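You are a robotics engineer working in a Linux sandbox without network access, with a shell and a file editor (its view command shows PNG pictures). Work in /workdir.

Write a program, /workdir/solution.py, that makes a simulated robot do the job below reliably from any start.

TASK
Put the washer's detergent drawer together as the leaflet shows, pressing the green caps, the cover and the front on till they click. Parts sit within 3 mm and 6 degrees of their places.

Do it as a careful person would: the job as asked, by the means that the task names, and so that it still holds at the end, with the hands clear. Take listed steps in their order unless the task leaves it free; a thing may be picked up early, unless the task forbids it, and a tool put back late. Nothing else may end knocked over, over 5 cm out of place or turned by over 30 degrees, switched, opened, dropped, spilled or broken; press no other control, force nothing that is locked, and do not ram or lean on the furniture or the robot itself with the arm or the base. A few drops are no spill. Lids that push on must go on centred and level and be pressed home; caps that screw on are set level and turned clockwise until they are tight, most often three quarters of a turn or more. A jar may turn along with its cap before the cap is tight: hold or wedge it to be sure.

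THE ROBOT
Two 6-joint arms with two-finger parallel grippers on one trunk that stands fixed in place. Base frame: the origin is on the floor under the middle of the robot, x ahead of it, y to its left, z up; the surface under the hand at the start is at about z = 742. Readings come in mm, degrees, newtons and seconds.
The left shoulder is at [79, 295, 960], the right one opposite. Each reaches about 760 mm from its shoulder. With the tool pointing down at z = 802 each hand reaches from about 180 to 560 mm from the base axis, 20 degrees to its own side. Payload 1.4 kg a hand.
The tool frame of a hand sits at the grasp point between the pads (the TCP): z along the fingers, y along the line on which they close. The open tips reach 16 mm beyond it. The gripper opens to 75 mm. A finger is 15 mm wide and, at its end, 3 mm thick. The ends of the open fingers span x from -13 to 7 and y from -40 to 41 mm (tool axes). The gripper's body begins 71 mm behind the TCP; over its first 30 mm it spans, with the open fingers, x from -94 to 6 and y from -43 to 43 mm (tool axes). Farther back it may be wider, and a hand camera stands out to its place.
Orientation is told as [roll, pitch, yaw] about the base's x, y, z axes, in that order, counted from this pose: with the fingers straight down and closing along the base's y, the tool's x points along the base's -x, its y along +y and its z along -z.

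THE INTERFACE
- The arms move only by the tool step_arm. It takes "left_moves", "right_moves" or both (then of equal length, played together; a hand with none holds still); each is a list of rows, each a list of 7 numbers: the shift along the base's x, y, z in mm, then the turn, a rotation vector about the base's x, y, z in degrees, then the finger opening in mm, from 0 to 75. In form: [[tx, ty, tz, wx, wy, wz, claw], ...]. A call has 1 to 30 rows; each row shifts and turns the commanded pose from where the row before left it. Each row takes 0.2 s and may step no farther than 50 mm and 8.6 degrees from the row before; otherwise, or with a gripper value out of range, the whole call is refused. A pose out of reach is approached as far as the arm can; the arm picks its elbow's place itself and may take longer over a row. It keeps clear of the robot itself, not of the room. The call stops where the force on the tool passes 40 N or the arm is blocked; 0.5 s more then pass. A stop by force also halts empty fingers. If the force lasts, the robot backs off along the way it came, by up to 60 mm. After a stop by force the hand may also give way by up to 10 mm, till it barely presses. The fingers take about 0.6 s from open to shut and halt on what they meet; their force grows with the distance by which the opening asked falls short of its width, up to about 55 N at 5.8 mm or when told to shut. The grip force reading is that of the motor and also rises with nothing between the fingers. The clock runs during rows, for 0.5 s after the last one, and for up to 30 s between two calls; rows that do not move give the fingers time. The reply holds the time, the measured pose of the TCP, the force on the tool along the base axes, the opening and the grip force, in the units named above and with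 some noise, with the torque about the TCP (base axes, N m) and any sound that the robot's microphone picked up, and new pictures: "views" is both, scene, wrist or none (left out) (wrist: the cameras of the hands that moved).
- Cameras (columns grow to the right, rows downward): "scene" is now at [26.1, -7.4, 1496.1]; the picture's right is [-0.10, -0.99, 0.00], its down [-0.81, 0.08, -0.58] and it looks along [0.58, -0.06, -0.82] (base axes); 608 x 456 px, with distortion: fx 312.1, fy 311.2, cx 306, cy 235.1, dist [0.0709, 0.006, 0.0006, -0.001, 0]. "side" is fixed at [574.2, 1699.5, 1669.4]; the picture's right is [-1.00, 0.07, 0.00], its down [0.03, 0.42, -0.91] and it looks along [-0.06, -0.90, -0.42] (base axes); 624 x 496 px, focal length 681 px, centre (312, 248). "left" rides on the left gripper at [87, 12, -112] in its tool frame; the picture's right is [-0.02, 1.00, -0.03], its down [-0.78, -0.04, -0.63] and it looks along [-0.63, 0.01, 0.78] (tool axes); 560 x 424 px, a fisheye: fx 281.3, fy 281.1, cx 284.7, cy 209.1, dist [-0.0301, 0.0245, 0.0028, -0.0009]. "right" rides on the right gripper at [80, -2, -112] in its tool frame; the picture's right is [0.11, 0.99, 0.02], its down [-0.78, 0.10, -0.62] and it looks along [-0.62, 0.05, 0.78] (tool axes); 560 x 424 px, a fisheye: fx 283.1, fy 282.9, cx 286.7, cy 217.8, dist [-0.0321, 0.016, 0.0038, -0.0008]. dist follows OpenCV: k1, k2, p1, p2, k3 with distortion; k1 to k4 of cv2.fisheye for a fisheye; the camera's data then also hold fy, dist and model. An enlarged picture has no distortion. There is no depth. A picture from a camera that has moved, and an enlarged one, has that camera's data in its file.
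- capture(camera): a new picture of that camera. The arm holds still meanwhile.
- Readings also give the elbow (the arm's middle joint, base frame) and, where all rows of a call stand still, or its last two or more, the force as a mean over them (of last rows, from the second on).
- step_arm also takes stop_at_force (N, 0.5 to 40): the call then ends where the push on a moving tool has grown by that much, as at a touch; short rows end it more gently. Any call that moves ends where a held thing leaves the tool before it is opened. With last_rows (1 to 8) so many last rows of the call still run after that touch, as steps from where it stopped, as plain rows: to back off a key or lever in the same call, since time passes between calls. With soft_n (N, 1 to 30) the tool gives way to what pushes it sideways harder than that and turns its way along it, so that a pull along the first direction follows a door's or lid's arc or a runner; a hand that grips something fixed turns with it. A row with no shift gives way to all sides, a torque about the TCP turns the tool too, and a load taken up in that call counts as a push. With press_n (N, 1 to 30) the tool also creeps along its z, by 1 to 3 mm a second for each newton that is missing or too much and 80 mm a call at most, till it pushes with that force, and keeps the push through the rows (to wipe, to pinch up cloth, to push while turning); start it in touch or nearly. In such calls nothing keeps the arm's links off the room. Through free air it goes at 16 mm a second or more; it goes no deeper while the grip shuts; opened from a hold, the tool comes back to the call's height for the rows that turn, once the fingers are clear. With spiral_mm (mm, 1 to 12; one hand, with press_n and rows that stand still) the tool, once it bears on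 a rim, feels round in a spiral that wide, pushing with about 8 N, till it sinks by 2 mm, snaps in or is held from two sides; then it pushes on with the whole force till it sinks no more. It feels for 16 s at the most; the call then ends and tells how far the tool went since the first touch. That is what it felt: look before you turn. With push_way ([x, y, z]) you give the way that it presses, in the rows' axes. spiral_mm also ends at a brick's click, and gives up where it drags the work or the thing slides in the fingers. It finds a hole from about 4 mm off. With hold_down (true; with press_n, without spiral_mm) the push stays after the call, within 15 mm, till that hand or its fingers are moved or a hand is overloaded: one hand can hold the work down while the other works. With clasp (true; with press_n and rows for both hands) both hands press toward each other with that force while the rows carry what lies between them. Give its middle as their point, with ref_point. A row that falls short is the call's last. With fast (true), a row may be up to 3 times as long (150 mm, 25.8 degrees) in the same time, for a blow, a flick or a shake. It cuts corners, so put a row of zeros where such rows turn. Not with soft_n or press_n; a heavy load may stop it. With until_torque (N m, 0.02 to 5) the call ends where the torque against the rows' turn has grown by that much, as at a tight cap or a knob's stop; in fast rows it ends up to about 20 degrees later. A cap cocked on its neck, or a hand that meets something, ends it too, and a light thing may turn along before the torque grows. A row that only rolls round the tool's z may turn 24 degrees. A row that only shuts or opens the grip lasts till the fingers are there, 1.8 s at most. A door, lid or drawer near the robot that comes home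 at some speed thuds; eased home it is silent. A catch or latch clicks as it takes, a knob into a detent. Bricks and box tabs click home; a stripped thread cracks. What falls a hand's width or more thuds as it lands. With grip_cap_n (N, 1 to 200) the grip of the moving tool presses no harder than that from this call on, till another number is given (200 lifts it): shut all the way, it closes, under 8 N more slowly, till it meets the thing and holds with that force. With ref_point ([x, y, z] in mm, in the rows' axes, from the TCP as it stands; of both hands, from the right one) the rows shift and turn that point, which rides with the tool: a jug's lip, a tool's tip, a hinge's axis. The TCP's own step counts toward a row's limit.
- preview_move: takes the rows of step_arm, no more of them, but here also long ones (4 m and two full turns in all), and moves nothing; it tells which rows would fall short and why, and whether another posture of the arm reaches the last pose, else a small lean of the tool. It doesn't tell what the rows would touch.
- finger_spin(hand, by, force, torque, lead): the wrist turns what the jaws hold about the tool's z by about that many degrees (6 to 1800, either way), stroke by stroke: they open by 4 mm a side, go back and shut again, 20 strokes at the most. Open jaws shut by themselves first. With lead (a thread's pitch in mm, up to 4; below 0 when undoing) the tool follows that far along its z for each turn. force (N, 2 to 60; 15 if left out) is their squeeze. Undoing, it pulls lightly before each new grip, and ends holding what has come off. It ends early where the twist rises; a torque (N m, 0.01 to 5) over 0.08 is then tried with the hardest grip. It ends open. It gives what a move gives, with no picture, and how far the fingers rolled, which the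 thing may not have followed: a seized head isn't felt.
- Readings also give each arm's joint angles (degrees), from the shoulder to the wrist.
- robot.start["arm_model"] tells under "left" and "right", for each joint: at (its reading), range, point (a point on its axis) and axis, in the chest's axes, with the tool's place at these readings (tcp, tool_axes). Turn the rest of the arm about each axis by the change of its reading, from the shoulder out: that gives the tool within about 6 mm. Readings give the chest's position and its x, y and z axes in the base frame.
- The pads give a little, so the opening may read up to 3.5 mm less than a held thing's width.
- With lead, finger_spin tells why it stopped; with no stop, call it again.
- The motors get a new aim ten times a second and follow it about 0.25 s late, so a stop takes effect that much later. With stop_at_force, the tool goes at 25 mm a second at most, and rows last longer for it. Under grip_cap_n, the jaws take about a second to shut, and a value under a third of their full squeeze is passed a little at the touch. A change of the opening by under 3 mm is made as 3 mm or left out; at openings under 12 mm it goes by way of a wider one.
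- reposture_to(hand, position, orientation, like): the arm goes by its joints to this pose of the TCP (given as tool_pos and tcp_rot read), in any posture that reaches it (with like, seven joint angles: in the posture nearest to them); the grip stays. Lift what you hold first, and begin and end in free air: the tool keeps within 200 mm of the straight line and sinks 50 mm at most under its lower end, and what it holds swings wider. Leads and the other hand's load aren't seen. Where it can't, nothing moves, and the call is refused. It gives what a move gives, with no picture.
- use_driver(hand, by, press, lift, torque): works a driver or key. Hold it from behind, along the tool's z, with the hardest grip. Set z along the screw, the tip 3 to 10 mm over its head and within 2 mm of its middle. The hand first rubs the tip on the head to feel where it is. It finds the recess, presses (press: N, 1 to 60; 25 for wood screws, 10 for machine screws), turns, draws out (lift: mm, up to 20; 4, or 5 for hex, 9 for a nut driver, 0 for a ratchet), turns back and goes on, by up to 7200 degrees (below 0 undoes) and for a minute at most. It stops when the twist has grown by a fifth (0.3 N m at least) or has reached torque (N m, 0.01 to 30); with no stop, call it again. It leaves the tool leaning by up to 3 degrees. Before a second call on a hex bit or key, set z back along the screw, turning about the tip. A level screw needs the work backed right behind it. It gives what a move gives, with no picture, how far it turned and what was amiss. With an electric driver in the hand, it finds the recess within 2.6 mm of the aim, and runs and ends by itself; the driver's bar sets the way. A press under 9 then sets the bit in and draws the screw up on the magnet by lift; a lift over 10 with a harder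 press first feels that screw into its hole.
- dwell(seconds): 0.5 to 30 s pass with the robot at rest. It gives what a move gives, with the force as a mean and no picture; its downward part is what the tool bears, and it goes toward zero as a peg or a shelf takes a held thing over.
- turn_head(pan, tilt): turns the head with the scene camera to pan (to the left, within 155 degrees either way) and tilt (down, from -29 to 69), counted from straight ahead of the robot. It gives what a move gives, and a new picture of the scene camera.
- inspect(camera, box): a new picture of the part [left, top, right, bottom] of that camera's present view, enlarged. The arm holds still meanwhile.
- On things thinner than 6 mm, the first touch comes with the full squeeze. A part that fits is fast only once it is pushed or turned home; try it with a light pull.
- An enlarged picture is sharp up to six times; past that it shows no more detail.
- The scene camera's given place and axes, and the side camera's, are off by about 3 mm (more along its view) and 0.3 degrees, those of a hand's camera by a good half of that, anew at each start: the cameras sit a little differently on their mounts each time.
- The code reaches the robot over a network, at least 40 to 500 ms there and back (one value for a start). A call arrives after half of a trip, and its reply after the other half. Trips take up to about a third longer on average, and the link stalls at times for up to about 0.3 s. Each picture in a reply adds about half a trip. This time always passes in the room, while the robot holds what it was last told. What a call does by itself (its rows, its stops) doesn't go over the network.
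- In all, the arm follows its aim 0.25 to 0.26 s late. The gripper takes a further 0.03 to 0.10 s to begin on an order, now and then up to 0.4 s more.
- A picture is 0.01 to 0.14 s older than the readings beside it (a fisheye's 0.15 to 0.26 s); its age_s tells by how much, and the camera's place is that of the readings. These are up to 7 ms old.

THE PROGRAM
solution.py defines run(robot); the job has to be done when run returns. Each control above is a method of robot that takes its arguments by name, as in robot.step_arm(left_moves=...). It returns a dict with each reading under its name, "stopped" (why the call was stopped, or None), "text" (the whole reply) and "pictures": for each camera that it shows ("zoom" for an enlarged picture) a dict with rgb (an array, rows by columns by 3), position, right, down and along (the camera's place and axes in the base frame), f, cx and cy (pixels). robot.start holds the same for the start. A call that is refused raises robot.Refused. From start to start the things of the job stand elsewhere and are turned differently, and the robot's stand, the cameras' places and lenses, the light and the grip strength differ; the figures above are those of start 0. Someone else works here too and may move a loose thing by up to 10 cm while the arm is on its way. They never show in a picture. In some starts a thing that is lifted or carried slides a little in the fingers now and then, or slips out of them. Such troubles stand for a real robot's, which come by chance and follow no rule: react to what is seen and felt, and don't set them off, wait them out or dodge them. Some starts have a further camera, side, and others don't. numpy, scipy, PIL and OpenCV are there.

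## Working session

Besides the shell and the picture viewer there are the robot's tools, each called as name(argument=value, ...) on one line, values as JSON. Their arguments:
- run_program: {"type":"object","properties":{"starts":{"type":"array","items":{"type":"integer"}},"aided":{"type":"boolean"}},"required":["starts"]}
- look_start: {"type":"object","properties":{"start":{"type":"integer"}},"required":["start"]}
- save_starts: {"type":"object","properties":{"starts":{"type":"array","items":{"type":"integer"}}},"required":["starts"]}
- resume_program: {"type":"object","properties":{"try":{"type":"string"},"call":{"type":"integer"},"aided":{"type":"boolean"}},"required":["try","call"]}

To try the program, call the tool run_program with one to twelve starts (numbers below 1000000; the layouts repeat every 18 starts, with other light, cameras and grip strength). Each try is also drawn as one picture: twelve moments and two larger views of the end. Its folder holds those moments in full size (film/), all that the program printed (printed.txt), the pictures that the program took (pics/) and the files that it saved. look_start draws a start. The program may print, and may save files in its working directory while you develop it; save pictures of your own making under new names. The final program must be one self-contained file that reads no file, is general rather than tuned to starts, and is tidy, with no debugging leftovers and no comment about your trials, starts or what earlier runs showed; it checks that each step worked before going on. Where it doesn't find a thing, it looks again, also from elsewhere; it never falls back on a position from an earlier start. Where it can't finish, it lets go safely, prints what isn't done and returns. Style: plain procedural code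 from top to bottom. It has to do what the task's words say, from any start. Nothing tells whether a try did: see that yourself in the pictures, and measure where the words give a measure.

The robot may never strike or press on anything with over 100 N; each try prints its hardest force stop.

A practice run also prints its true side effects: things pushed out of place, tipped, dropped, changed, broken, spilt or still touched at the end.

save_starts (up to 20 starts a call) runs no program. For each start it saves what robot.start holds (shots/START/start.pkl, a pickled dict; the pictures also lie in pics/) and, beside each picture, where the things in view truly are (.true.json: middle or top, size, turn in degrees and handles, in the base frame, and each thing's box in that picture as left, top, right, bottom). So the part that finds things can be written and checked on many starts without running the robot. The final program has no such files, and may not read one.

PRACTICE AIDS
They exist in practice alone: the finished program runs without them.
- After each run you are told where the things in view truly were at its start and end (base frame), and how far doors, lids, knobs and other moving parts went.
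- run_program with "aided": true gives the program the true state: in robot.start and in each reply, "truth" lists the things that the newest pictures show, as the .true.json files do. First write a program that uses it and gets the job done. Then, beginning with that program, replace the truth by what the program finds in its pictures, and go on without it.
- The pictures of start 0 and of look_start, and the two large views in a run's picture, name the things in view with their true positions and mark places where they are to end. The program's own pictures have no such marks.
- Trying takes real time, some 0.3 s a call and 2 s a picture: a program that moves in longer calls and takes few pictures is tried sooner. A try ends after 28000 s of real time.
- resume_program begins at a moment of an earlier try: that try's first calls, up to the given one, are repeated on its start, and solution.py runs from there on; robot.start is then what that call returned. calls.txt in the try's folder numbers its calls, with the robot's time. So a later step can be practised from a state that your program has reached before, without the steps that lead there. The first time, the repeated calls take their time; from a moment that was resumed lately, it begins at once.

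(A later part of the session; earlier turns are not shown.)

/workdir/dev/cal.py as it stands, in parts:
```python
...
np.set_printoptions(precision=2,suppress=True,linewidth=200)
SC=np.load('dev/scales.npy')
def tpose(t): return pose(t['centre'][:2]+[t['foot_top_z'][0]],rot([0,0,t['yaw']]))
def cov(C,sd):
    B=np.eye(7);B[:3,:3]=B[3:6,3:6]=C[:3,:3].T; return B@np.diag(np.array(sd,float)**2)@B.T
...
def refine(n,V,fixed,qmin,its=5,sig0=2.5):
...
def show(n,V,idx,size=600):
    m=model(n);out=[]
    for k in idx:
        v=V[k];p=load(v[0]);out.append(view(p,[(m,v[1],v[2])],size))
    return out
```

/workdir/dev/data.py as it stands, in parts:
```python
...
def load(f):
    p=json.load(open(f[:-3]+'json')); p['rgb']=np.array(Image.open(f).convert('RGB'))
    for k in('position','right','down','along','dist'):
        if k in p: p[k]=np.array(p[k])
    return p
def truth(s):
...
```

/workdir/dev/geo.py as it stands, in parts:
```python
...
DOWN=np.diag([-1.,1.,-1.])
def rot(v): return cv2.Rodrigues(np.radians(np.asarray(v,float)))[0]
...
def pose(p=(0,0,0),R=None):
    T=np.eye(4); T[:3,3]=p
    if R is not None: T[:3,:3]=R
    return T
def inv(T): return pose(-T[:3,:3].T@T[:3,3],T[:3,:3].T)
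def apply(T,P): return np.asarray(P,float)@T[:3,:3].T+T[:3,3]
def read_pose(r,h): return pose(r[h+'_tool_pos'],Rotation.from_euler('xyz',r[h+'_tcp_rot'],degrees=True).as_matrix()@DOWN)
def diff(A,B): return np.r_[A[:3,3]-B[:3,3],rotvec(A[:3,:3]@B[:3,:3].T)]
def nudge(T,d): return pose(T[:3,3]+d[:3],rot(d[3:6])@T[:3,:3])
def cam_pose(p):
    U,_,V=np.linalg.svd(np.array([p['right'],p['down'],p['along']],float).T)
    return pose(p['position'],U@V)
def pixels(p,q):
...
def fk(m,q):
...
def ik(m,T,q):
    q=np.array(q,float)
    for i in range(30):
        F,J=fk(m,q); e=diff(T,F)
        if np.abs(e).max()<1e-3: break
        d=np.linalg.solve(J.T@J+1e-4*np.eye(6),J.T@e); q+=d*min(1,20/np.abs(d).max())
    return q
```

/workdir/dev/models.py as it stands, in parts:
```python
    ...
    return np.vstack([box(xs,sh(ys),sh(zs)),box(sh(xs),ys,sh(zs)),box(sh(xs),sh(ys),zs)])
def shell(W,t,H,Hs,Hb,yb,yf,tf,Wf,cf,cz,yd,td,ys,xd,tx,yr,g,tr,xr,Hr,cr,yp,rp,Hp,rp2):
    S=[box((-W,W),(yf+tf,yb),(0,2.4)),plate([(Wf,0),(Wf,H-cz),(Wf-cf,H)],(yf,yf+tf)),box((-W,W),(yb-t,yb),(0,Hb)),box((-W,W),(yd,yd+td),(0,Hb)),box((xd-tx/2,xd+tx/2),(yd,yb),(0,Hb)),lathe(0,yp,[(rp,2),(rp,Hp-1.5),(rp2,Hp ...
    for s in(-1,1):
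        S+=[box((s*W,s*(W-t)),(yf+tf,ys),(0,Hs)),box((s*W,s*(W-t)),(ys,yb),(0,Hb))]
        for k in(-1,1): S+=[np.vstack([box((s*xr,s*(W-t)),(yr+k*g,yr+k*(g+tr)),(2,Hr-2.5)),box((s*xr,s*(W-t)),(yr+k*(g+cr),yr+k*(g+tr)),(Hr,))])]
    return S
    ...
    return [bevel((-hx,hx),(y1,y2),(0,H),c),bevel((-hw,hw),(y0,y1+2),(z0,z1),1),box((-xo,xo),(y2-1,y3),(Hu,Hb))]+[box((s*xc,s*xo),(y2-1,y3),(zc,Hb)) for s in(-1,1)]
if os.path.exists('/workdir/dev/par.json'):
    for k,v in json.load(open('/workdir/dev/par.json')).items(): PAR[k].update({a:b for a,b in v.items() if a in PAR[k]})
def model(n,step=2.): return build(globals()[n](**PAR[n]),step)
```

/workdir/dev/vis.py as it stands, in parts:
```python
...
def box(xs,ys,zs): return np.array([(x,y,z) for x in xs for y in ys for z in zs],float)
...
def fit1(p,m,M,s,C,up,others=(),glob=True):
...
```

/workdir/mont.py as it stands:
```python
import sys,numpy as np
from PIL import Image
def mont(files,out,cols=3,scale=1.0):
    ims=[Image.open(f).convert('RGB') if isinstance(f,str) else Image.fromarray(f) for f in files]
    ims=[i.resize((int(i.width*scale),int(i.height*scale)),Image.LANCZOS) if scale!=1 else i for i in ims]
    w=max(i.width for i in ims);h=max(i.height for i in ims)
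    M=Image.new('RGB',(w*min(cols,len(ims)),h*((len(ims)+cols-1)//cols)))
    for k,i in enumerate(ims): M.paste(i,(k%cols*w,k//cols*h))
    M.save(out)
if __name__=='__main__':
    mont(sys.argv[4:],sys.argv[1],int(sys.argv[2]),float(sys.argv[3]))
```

View /workdir/pics/a.png

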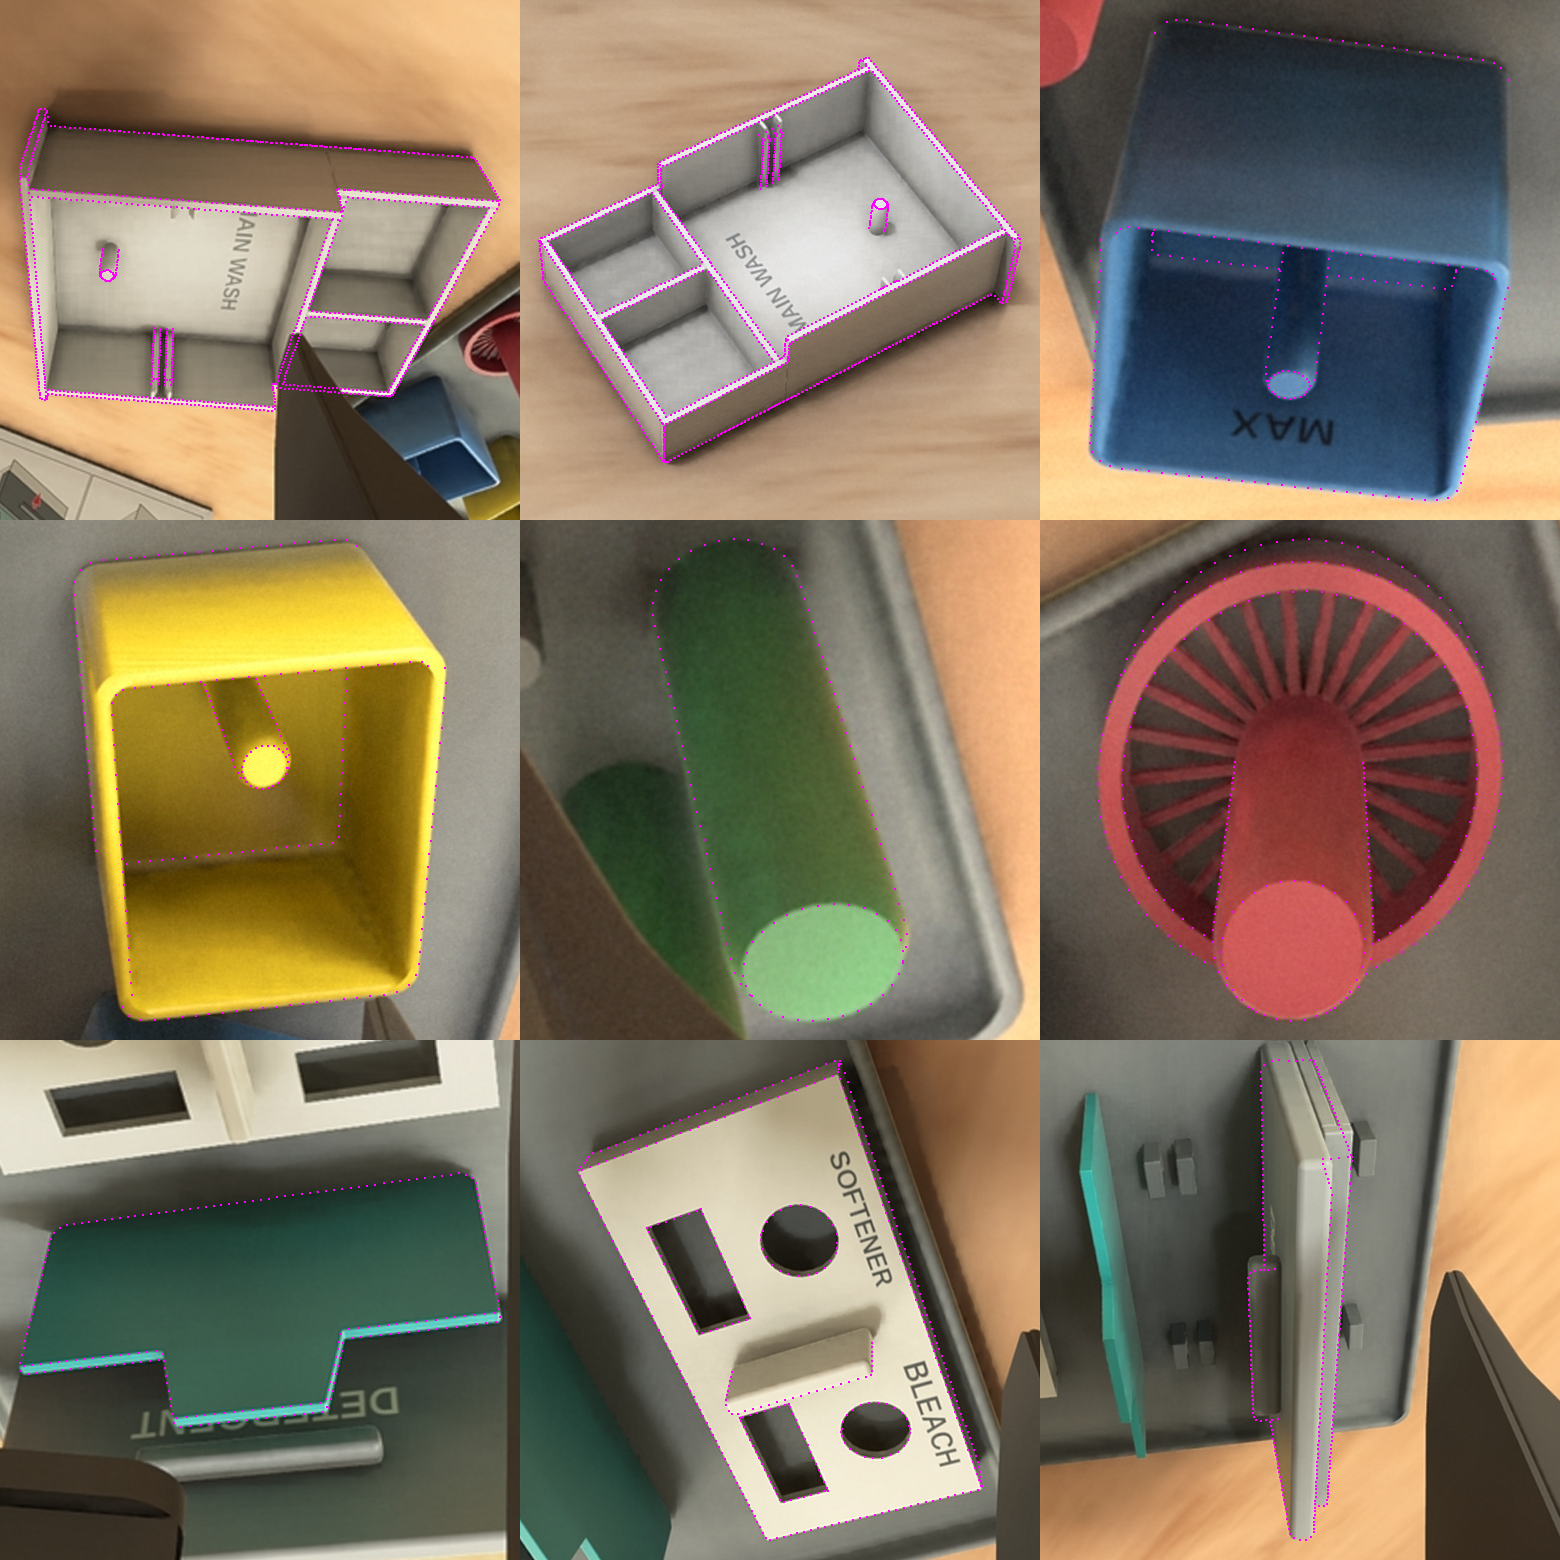

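```bash
cd /workdir
cat > dev/e2.py <<'EOF'
import pickle
def run(robot):
    r=robot.start; log=[]; AM=r['arm_model']
    cmd={h:read_pose(r,h) for h in('left','right')}
    def path(h,Ts,tag='',claw=75,still=0,**k):
        rows=[]
        for T in Ts: rows.append(list(diff(T,cmd[h]))+[claw]); cmd[h]=T
        r=robot.step_arm(**{h+'_moves':rows+[[0]*6+[claw]]*still},**k)
        log.append(dict(tag=tag,h=h,cmd=T,r={a:b for a,b in r.items() if a!='pictures'}))
        return r
    def go(h,T,tag='',n=None,**k):
        d=diff(T,cmd[h]); n=n or int(max(np.linalg.norm(d[:3])/35,np.linalg.norm(d[3:])/7))+1
        return path(h,[nudge(cmd[h],d*(i+1)/n) for i in range(n)],tag,**k)
    def tool(p,yaw=0,lean=0,az=0): return pose(p,rot(-lean*np.array([-np.sin(np.radians(az)),np.cos(np.radians(az)),0]))@rot([0,0,yaw])@DOWN)
    shots=[]
    def zoom(cam,p,P,w,r,h):
        u,v=pixels(p,apply(inv(cam_pose(p)),P))[0]; H,W=p['rgb'].shape[:2]
        u=np.clip(u,w,W-w);v=np.clip(v,w*.757,H-w*.757)
        z=robot.inspect(camera=cam,box=[int(u-w),int(v-w*.757),int(u+w),int(v+w*.757)])['pictures']['zoom']
        shots.append((cam,h,z,read_pose(r,h),r[h+'_opening']))
    go('left',tool([230,480,960]))
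    sc=robot.turn_head(pan=0,tilt=55)['pictures']['scene']
    T=tool([330,0,810],45)
    up=lambda T,z,x=0,y=0: nudge(T,np.array([x,y,z,0,0,0.]))
    for i in range(8):
        go('right',up(T,20,i*.3)); r=go('right',up(T,0,i*.3),'desc',n=8)
    for i in range(4):
        go('right',up(T,20,0,i*.5)); r=go('right',up(T,0,0,i*.5),'descslow',n=25)
    for i in range(8): go('right',up(T,-1-i,0,1.5),'step')
    q=np.delete(r['right_joint angles'],2)
    for i in range(8):
        G=up(T,0,i*.3,-i*.3); q=ik(AM['right'],G,q)
        path('right',[fk(AM['right'],q+a*np.array([.5,1,-1,.7,.5,.5])*(-1)**k)[0] for k,a in enumerate(np.linspace(1.6,0,14))],'dither')
    for i in range(8):
        G=up(T,0,i*.3,-i*.3); q=ik(AM['right'],G,q)
        path('right',[fk(AM['right'],q-a*np.array([.5,1,1,-.7,.5,.5]))[0] for a in (2.5,2.5,2,1.5,1,.5,0)],'oneway')
    for yaw,lean,c in((90,0,75),(0,30,75),(-45,0,40),(45,-15,10),(90,30,75)):
        r=go('right',tool([330,-60,830],yaw,lean,0),claw=c,still=3,views='wrist'); P=apply(read_pose(r,'right'),[-15,0,-30])
        zoom('scene',sc,P,52,r,'right'); zoom('right',r['pictures']['right'],P,170,r,'right')
    go('right',tool([300,-150,880],90,45,90))
    for yaw,lean in((0,0),(-45,0),(-90,0),(-135,0),(50,0),(-90,30)):
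        go('left',tool([300,60,850],yaw,lean,-90),still=2); r=robot.dwell(seconds=.5); p=robot.capture(camera='right')['pictures']['right']; P=apply(read_pose(r,'left'),[-15,0,-40])
        zoom('right',p,P,110,r,'left')
    zoom('left',robot.capture(camera='left')['pictures']['left'],P,170,r,'left')
    pickle.dump((AM,log),open('log.pkl','wb'));pickle.dump(shots,open('shots.pkl','wb'))
EOF
cat dev/geo.py dev/e2.py > solution.py
```

```text
(no output)
```

run_program(starts=[1])

```text
start 1: the program ran to its end; ended at 187 s after 92 calls; force stops 0; side effects: none; picture: runs/006_start1/film.png
truly, at the start (base frame, mm): detergent drawer shell middle [543.0, -11.0, 766.0], turned 74.0 degrees; softener cup middle [536.0, 239.0, 768.0], turned 80.0 degrees; bleach cup middle [536.0, 327.0, 768.0], turned 63.0 degrees; liquid gate middle [604.0, -218.0, 776.0], turned 87.0 degrees; powder sieve middle [453.0, 220.0, 775.0], turned 11.0 degrees; siphon cap middle [450.0, 331.0, 773.0], turned -39.0 degrees; siphon cap middle [486.0, 290.0, 773.0], turned -72.0 degrees; cup cover middle [547.0, -208.0, 759.0], turned 96.0 degrees; drawer front middle [653.0, -220.0, 778.0], turned -93.0 degrees; green t-shirt middle [573.0, 569.0, 777.0], its own corners (two of the hem, then the upper outer ends) [[493.0, 569.0, 745.0], [567.0, 591.0, 743.0], [596.0, 472.0, 742.0], [509.0, 638.0, 744.0]], the middle of its top edge [669.0, 522.0, 743.0], 17% lying open; grey panel tray middle [586.0, -217.0, 749.0], turned -93.0 degrees; grey cup tray middle [514.0, 278.0, 750.0], turned -95.0 degrees
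truly, at the end (base frame, mm): detergent drawer shell middle [543.0, -11.0, 766.0], turned 74.0 degrees; softener cup middle [536.0, 239.0, 768.0], turned 80.0 degrees; bleach cup middle [536.0, 327.0, 768.0], turned 63.0 degrees; liquid gate middle [604.0, -218.0, 776.0], turned 87.0 degrees; powder sieve middle [453.0, 220.0, 775.0], turned 11.0 degrees; siphon cap middle [450.0, 331.0, 773.0], turned -39.0 degrees; siphon cap middle [486.0, 290.0, 773.0], turned -72.0 degrees; cup cover middle [547.0, -208.0, 759.0], turned 96.0 degrees; drawer front middle [653.0, -220.0, 778.0], turned -93.0 degrees; grey panel tray middle [586.0, -217.0, 749.0], turned -93.0 degrees; grey cup tray middle [514.0, 278.0, 750.0], turned -95.0 degrees
```

```bash
cd /workdir && R=$(ls -d runs/* | tail -1) && python3 -c "
import sys;sys.path.insert(0,'dev')
from geo import *
import pickle
from mont import mont
np.set_printoptions(precision=2,suppress=True,linewidth=200)
m,log=pickle.load(open('$R/log.pkl','rb'))
for i,l in enumerate(log):
    h=l['h'];r=l['r'];T=read_pose(r,h);q=np.delete(r[h+'_joint angles'],2)
    if l['tag'] or r['stopped']: print(l['tag'],diff(T,l['cmd']).round(1)[:3],ik(m[h],T,q)-ik(m[h],l['cmd'],q),r[h+'_wrist_force'],r['stopped'] or '')
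S=pickle.load(open('$R/shots.pkl','rb'))
mont([S[i][2]['rgb'] for i in (0,1,2,7,10,11,12,13,14)],'pics/a.png',3,.9)
"
```

```text
desc [1.2 1.3 2.6] [-0.04 -0.13 -0.45  0.27 -0.09  0.06] [0.6, -0.1, 1.0] 
desc [1.3 1.5 2.9] [-0.03 -0.01 -0.73  0.53 -0.09 -0.03] [-1.0, -0.9, 0.1] 
desc [1.6 0.9 1.9] [-0.12  0.02 -0.54  0.31 -0.09 -0.02] [0.4, 1.7, 0.8] 
desc [1.6 1.7 2.8] [-0.04  0.08 -0.87  0.58 -0.09 -0.04] [0.1, 0.3, 0.6] 
desc [1.3 1.2 2.5] [-0.04 -0.02 -0.61  0.42 -0.09 -0.14] [1.5, 2.9, 0.9] 
desc [1.6 1.4 2. ] [-0.05  0.   -0.54  0.24 -0.09 -0.15] [-0.6, 0.2, 1.9] 
desc [0.5 1.9 2.6] [ 0.09 -0.13 -0.44  0.27 -0.09 -0.01] [-0.7, -0.3, 0.0] 
desc [0.5 0.7 1.6] [-0.02  0.05 -0.48  0.43 -0.1  -0.02] [0.1, 0.4, 0.6] 
descslow [1.5 0.1 3. ] [-0.16 -0.12 -0.54  0.55 -0.1  -0.26] [0.1, 0.3, 0.5] 
descslow [2.  0.7 4.4] [-0.15 -0.26 -0.65  0.61 -0.09 -0.25] [-1.1, -0.1, 1.4] 
descslow [2.  0.8 2.9] [-0.14 -0.01 -0.71  0.52 -0.09 -0.24] [-0.1, -0.8, 1.0] 
descslow [1.6 0.1 2.4] [-0.17 -0.05 -0.51  0.46 -0.1  -0.27] [0.0, -0.7, 1.2] 
step [1.4 0.7 2. ] [-0.09  0.05 -0.6   0.44 -0.1  -0.29] [-1.0, -1.1, 0.5] 
step [1.4 0.6 3. ] [-0.1  -0.05 -0.66  0.6  -0.1  -0.3 ] [-1.4, -0.6, 0.3] 
step [1.3 0.3 2.2] [-0.13  0.26 -0.96  0.9  -0.11 -0.23] [-0.5, -1.7, -0.1] 
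step [2.5 1.2 2.3] [-0.16  0.07 -0.74  0.37 -0.09 -0.26] [1.0, -0.1, 1.2] 
step [2.  1.1 2.3] [-0.12  0.28 -1.07  0.79 -0.1  -0.22] [-1.4, -2.8, 0.5] 
step [1.8 1.5 2.2] [-0.06  0.12 -0.8   0.47 -0.09 -0.26] [1.2, -0.4, 0.2] 
step [1.  0.3 1.1] [-0.09 -0.   -0.28  0.18 -0.1  -0.19] [0.9, 0.7, 1.0] 
step [1.3 0.6 1.7] [-0.1  -0.06 -0.34  0.2  -0.09 -0.2 ] [0.6, 1.1, 1.8] 
dither [1.5 1.6 0.3] [-0.03  0.36 -0.75  0.28 -0.1  -0.13] [1.6, 2.2, 0.4] 
dither [ 0.2  1.  -0.7] [ 0.08  0.16 -0.13 -0.12  0.   -0.02] [0.4, 0.6, 0.0] 
dither [0.5 1.3 0.1] [ 0.04  0.18 -0.37  0.08 -0.1  -0.06] [-1.5, -1.8, 1.0] 
dither [-0.5  1.  -1.5] [ 0.15  0.53 -0.53  0.31 -0.01 -0.05] [-1.8, -0.8, -0.1] 
dither [ 0.8  1.9 -1.2] [ 0.06  0.54 -0.69  0.14 -0.1  -0.04] [-2.9, -2.8, -0.4] 
dither [ 0.6  2.5 -0.7] [ 0.11  0.56 -0.85  0.29 -0.1   0.21] [2.3, 3.1, -1.2] 
dither [ 1.2  1.4 -1.3] [-0.02  0.63 -0.8   0.27 -0.1  -0.12] [0.9, 0.8, -0.1] 
dither [ 0.6  3.9 -1.2] [ 0.21  0.84 -1.23  0.39 -0.2   0.21] [0.3, -1.1, 0.2] 
oneway [3.  3.4 1.7] [-0.16  0.25 -0.98  0.11 -0.47 -0.26] [5.3, 6.0, -0.3] 
oneway [1.5 2.8 0.9] [ 0.03  0.31 -0.83  0.21 -0.29 -0.37] [-4.7, -6.6, 0.9] 
oneway [1.3 3.1 2.1] [ 0.02  0.12 -0.79  0.26 -0.38 -0.18] [2.2, 2.1, 0.1] 
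oneway [1.5 3.3 2.5] [ 0.05  0.05 -0.78  0.22 -0.28 -0.05] [3.1, 3.2, 0.1] 
oneway [1.2 3.7 2.6] [ 0.18  0.07 -0.84  0.27 -0.18 -0.22] [2.3, 1.0, 0.6] 
oneway [1.3 3.3 2.3] [ 0.12  0.24 -1.05  0.5  -0.19 -0.18] [-3.3, -3.2, 0.4] 
oneway [1.2 2.4 1.1] [ 0.03  0.28 -0.81  0.32 -0.29 -0.37] [-4.2, -5.3, 0.4] 
oneway [1.4 3.3 2.9] [ 0.1   0.21 -1.13  0.62 -0.19 -0.1 ] [-3.6, -3.0, 0.8] 
```

View /workdir/pics/a.png

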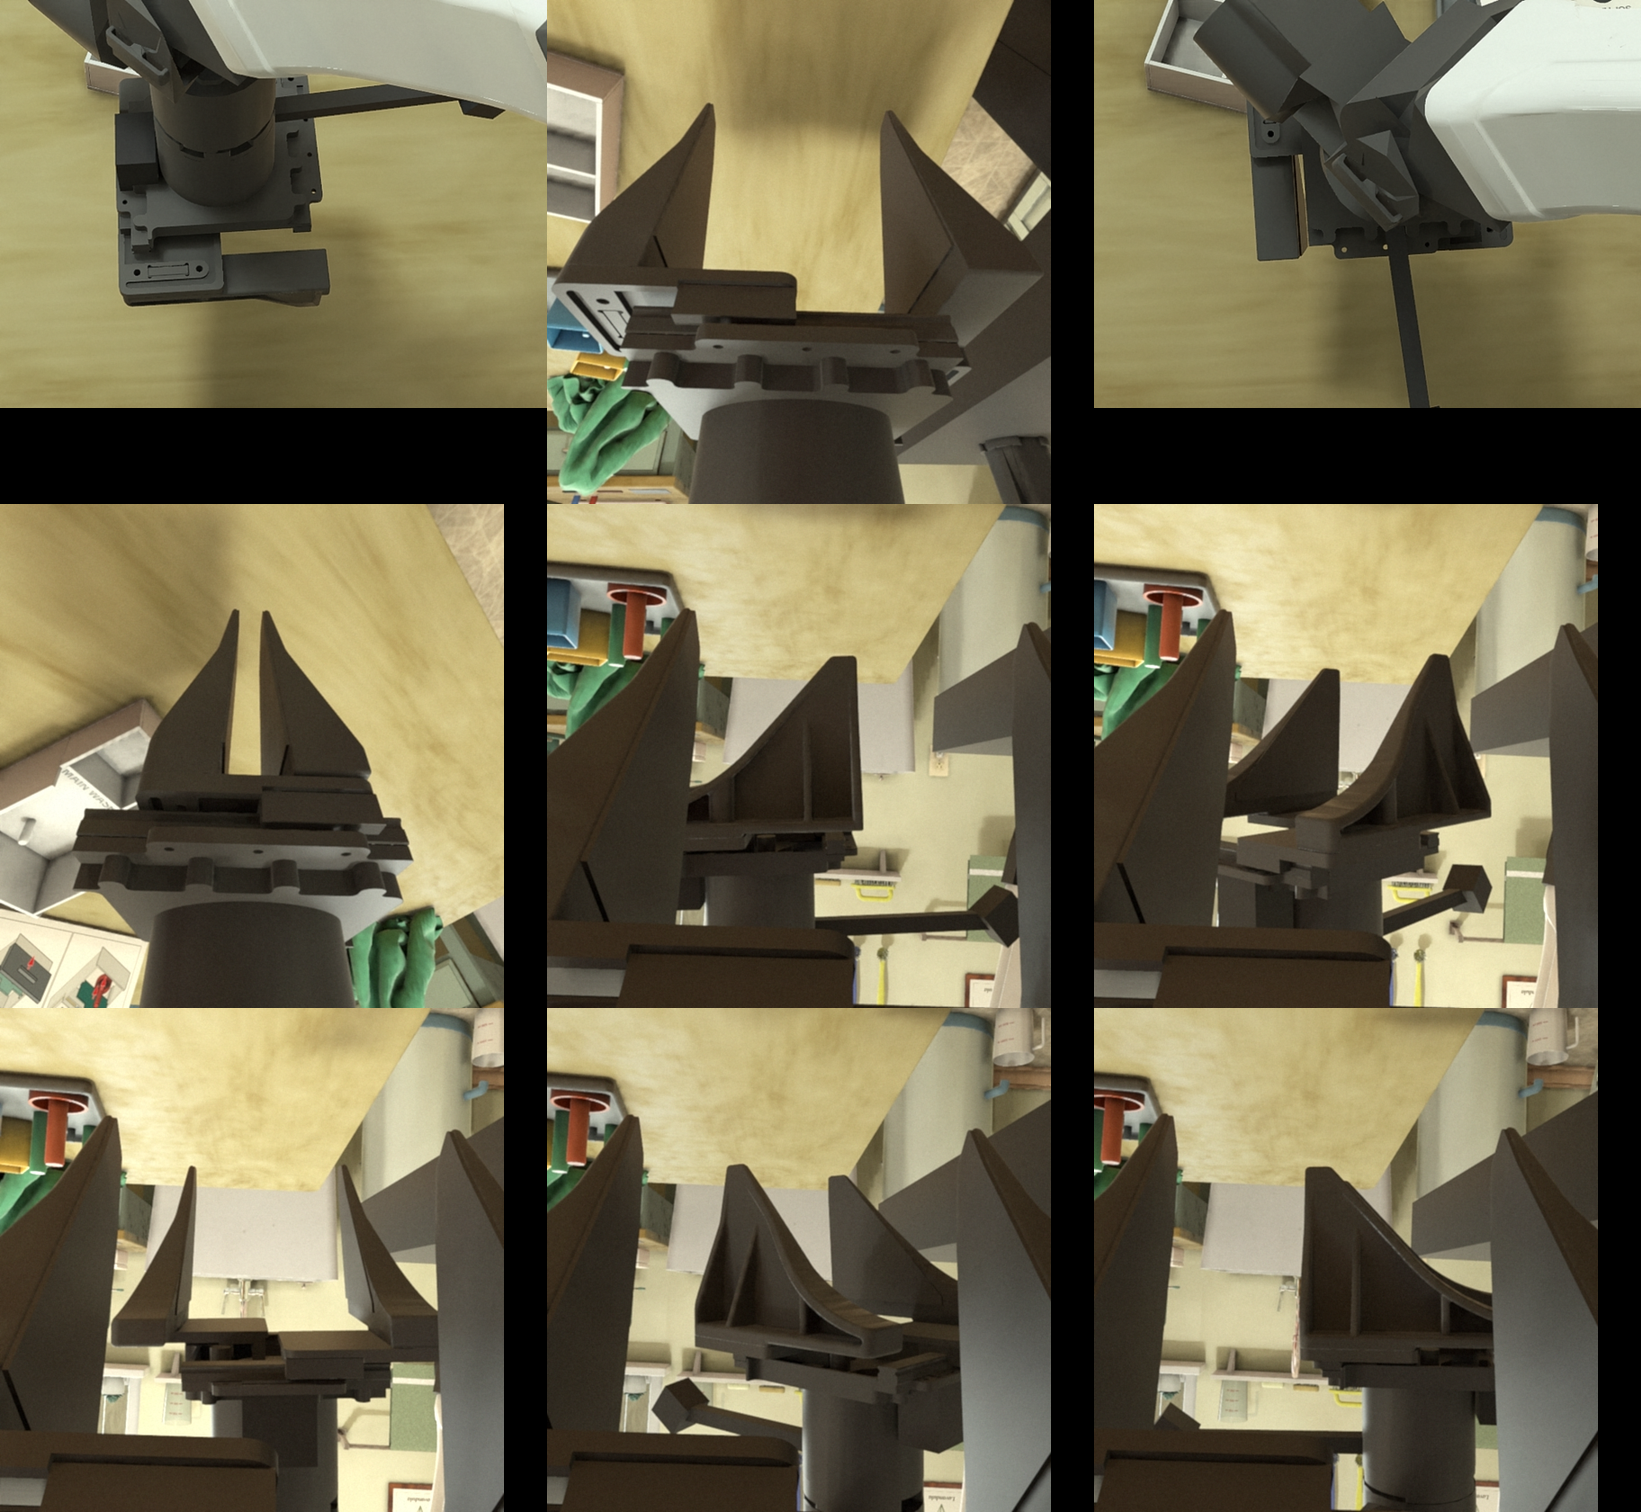

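```bash
cd /workdir && python3 - <<'EOF'
import json,numpy as np
P=json.load(open('dev/par.json'))
k=182/176.9
if P['shell']['yb']<90:
    P={n:{a:round(b*k,2) for a,b in v.items()} for n,v in P.items()}
    np.save('dev/scales.npy',np.load('dev/scales.npy')/k)
    P['shell'].update(H=50,Hs=50,Hb=34,Hr=47,cr=2,g=2,tr=3,Hp=24.2)
    P['cap'].update(r=7.5)
    P['front'].update(y0=-11.9,y1=-2.9,y2=5.1,y3=11.9,H=66,Hb=54,Hu=50,c=1.3,z0=38,z1=46)
    json.dump(P,open('dev/par.json','w'))
s=open('dev/models.py').read()
s=s.replace("if os.path.exists","""PAR['fingers']=dict(z0=16,xb0=5,xb1=6.5,xb2=6.5,xb3=6.5,xb4=6.5,xa0=-6,xa1=-14,xa2=-24,xa3=-38,xa4=-58,t0=2.5,t1=5,t2=7.5,t3=12,t4=20,y0=0,y1=0,y2=0,y3=0,y4=0)
def fingers(z0,opening=75,**k):
    Z=[z0,0,-15,-30,-45];S=[]
    for s in(-1,1):
        c=[box((k[f'xa{i}'],k[f'xb{i}']),(s*(opening/2+k[f'y{i}']),s*(opening/2+k[f't{i}'])),(Z[i],)) for i in range(5)]
        S+=[np.vstack(c[i:i+2]) for i in range(4)]
    return S
if os.path.exists""").replace("(2,Hr-2.5)","(2,Hr-dr)").replace("Hr,cr,yp","Hr,dr,cr,yp").replace("Hr=42,","Hr=42,dr=4,")
open('dev/models.py','w').write(s)
EOF
cat > dev/c3.py <<'EOF'
from cal import *
import cal
S=pickle.load(open('runs/006_start1/shots.pkl','rb'))
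pics={};V=[]
for k,(cam,h,p,T,o) in enumerate(S):
    if cam!='scene' and o>74: pics[str(k)]=p; V.append([str(k),inv(cam_pose(p))@T,cam==h])
for st in range(0,18,2):
    d=pickle.load(open(f'shots/{st}/start.pkl','rb'))
    for h in('left','right'): p=d['pictures'][h];pics[f'{st}{h}']=p;V.append([f'{st}{h}',inv(cam_pose(p))@read_pose(d,h),True])
cal.load=lambda f:pics[f]
for rep in range(3):
    m=model('fingers');W=[]
    for f,M,own in V:
        p=pics[f];C=cov(cam_pose(p),[1.7,1.7,1.7,.17,.17,.17,.001] if own else [8,8,8,2.5,2.5,2.5,.001])
        M2,q,z=max((fit1(p,m,M,1,C,np.zeros(3)) for k in range(2)),key=lambda a:a[1]);W.append([f,M2,1,q,M,C])
    refine('fingers',W,['z0','y1','xb2'],.3,sig0=3)
for v in W: print(v[0],diff(inv(v[1]),inv(v[4])),end='; ')
mont(show('fingers',W,[0,3,4,5,6,7],480),'pics/a.png',3)
out=[]
for st in range(18):
    p=pickle.load(open(f'shots/{st}/start.pkl','rb'))['pictures']['scene'];z=truth(st)['shell']['foot_top_z'][0]
    X,Y=np.meshgrid(np.arange(800,50,-4.),np.arange(600,-600,-4.),indexing='ij')
    uv=pixels(p,apply(inv(cam_pose(p)),np.c_[X.ravel(),Y.ravel(),np.full(X.size,z)])).reshape(*X.shape,2).astype('f4')
    im=cv2.remap(p['rgb'],uv,None,cv2.INTER_LINEAR);im[::25,::2]=255;im[::2,::25]=255;im[150]=(255,0,0);out.append(im)
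mont(out,'pics/b.png',5)
EOF
OMP_NUM_THREADS=1 python3 dev/c3.py | tail -2
```

```text
fingers {'z0': 16.0, 'xb0': 5.63, 'xb1': 6.15, 'xb2': 6.5, 'xb3': 6.82, 'xb4': 6.17, 'xa0': -5.23, 'xa1': -19.53, 'xa2': -32.05, 'xa3': -44.62, 'xa4': -57.8, 't0': 2.54, 't1': 4.83, 't2': 8.01, 't3': 14.29, 't4': 21.42, 'y0': -0.17, 'y1': 0.0, 'y2': 0.77, 'y3': 1.47, 'y4': 2.52} [0.55 0.54 0.5  0.38 0.52 0.72 0.64 0.43 0.43 0.5  0.59 0.57 0.58 0.54 0.55 0.54 0.57 0.51 0.53 0.55 0.57 0.57 0.6  0.52 0.59 0.58 0.51 0.55]
1 [-2.11 -1.66  1.36 -0.03 -0.08 -0.01]; 3 [-2.61 -1.44  1.75  0.01 -0.06  0.02]; 9 [-2.24 -1.52  1.3  -0.   -0.03  0.07]; 10 [-15.99  -4.4   -3.01   1.88   2.56  -1.97]; 11 [-4.96 19.22  6.41  1.53  1.33 -1.94]; 12 [19.33 10.01 11.27  3.36  0.25 -0.27]; 13 [ 7.9  -5.52 15.34  3.76 -2.58  1.34]; 14 [-2.99 -1.31 -1.41 -1.52 -5.65  2.88]; 15 [-12.68  13.26  -9.24  -2.21  -5.43   3.91]; 16 [-0.89 -1.    3.75 -0.26 -0.09  0.04]; 0left [ 4.71 -1.02 -0.57 -0.04 -0.07  0.08]; 0right [-2.71 -2.34  4.04  0.02 -0.12  0.14]; 2left [ 2.89  0.44  1.7   0.27 -0.15  0.01]; 2right [ 0.21 -0.24 -0.   -0.02 -0.07  0.17]; 4left [ 0.9  -1.91  3.18 -0.53 -0.05  0.28]; 4right [-0.65  1.85  3.87  0.27  0.06  0.05]; 6left [-0.28  0.04  2.7  -0.23 -0.25  0.08]; 6right [-0.67 -1.01  2.25 -0.11 -0.14  0.11]; 8left [ 0.19  0.11  4.86 -0.17 -0.1   0.04]; 8right [ 2.9  -2.09 -0.98  0.04 -0.3  -0.13]; 10left [ 1.2   0.53  2.31  0.13 -0.21  0.1 ]; 10right [ 2.74 -0.23 -1.75  0.11 -0.07  0.05]; 12left [-0.44 -0.58  5.09 -0.08 -0.01  0.02]; 12right [-3.03  0.08  3.1   0.21  0.11 -0.17]; 14left [ 1.76 -1.58  3.84  0.03  0.1  -0.  ]; 14right [-0.79 -1.    0.99  0.03  0.03 -0.19]; 16left [ 3.05 -1.21  0.71 -0.14  0.12 -0.12]; 16right [ 1.54  0.29  1.28 -0.05  0.02 -0.21]; 
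```

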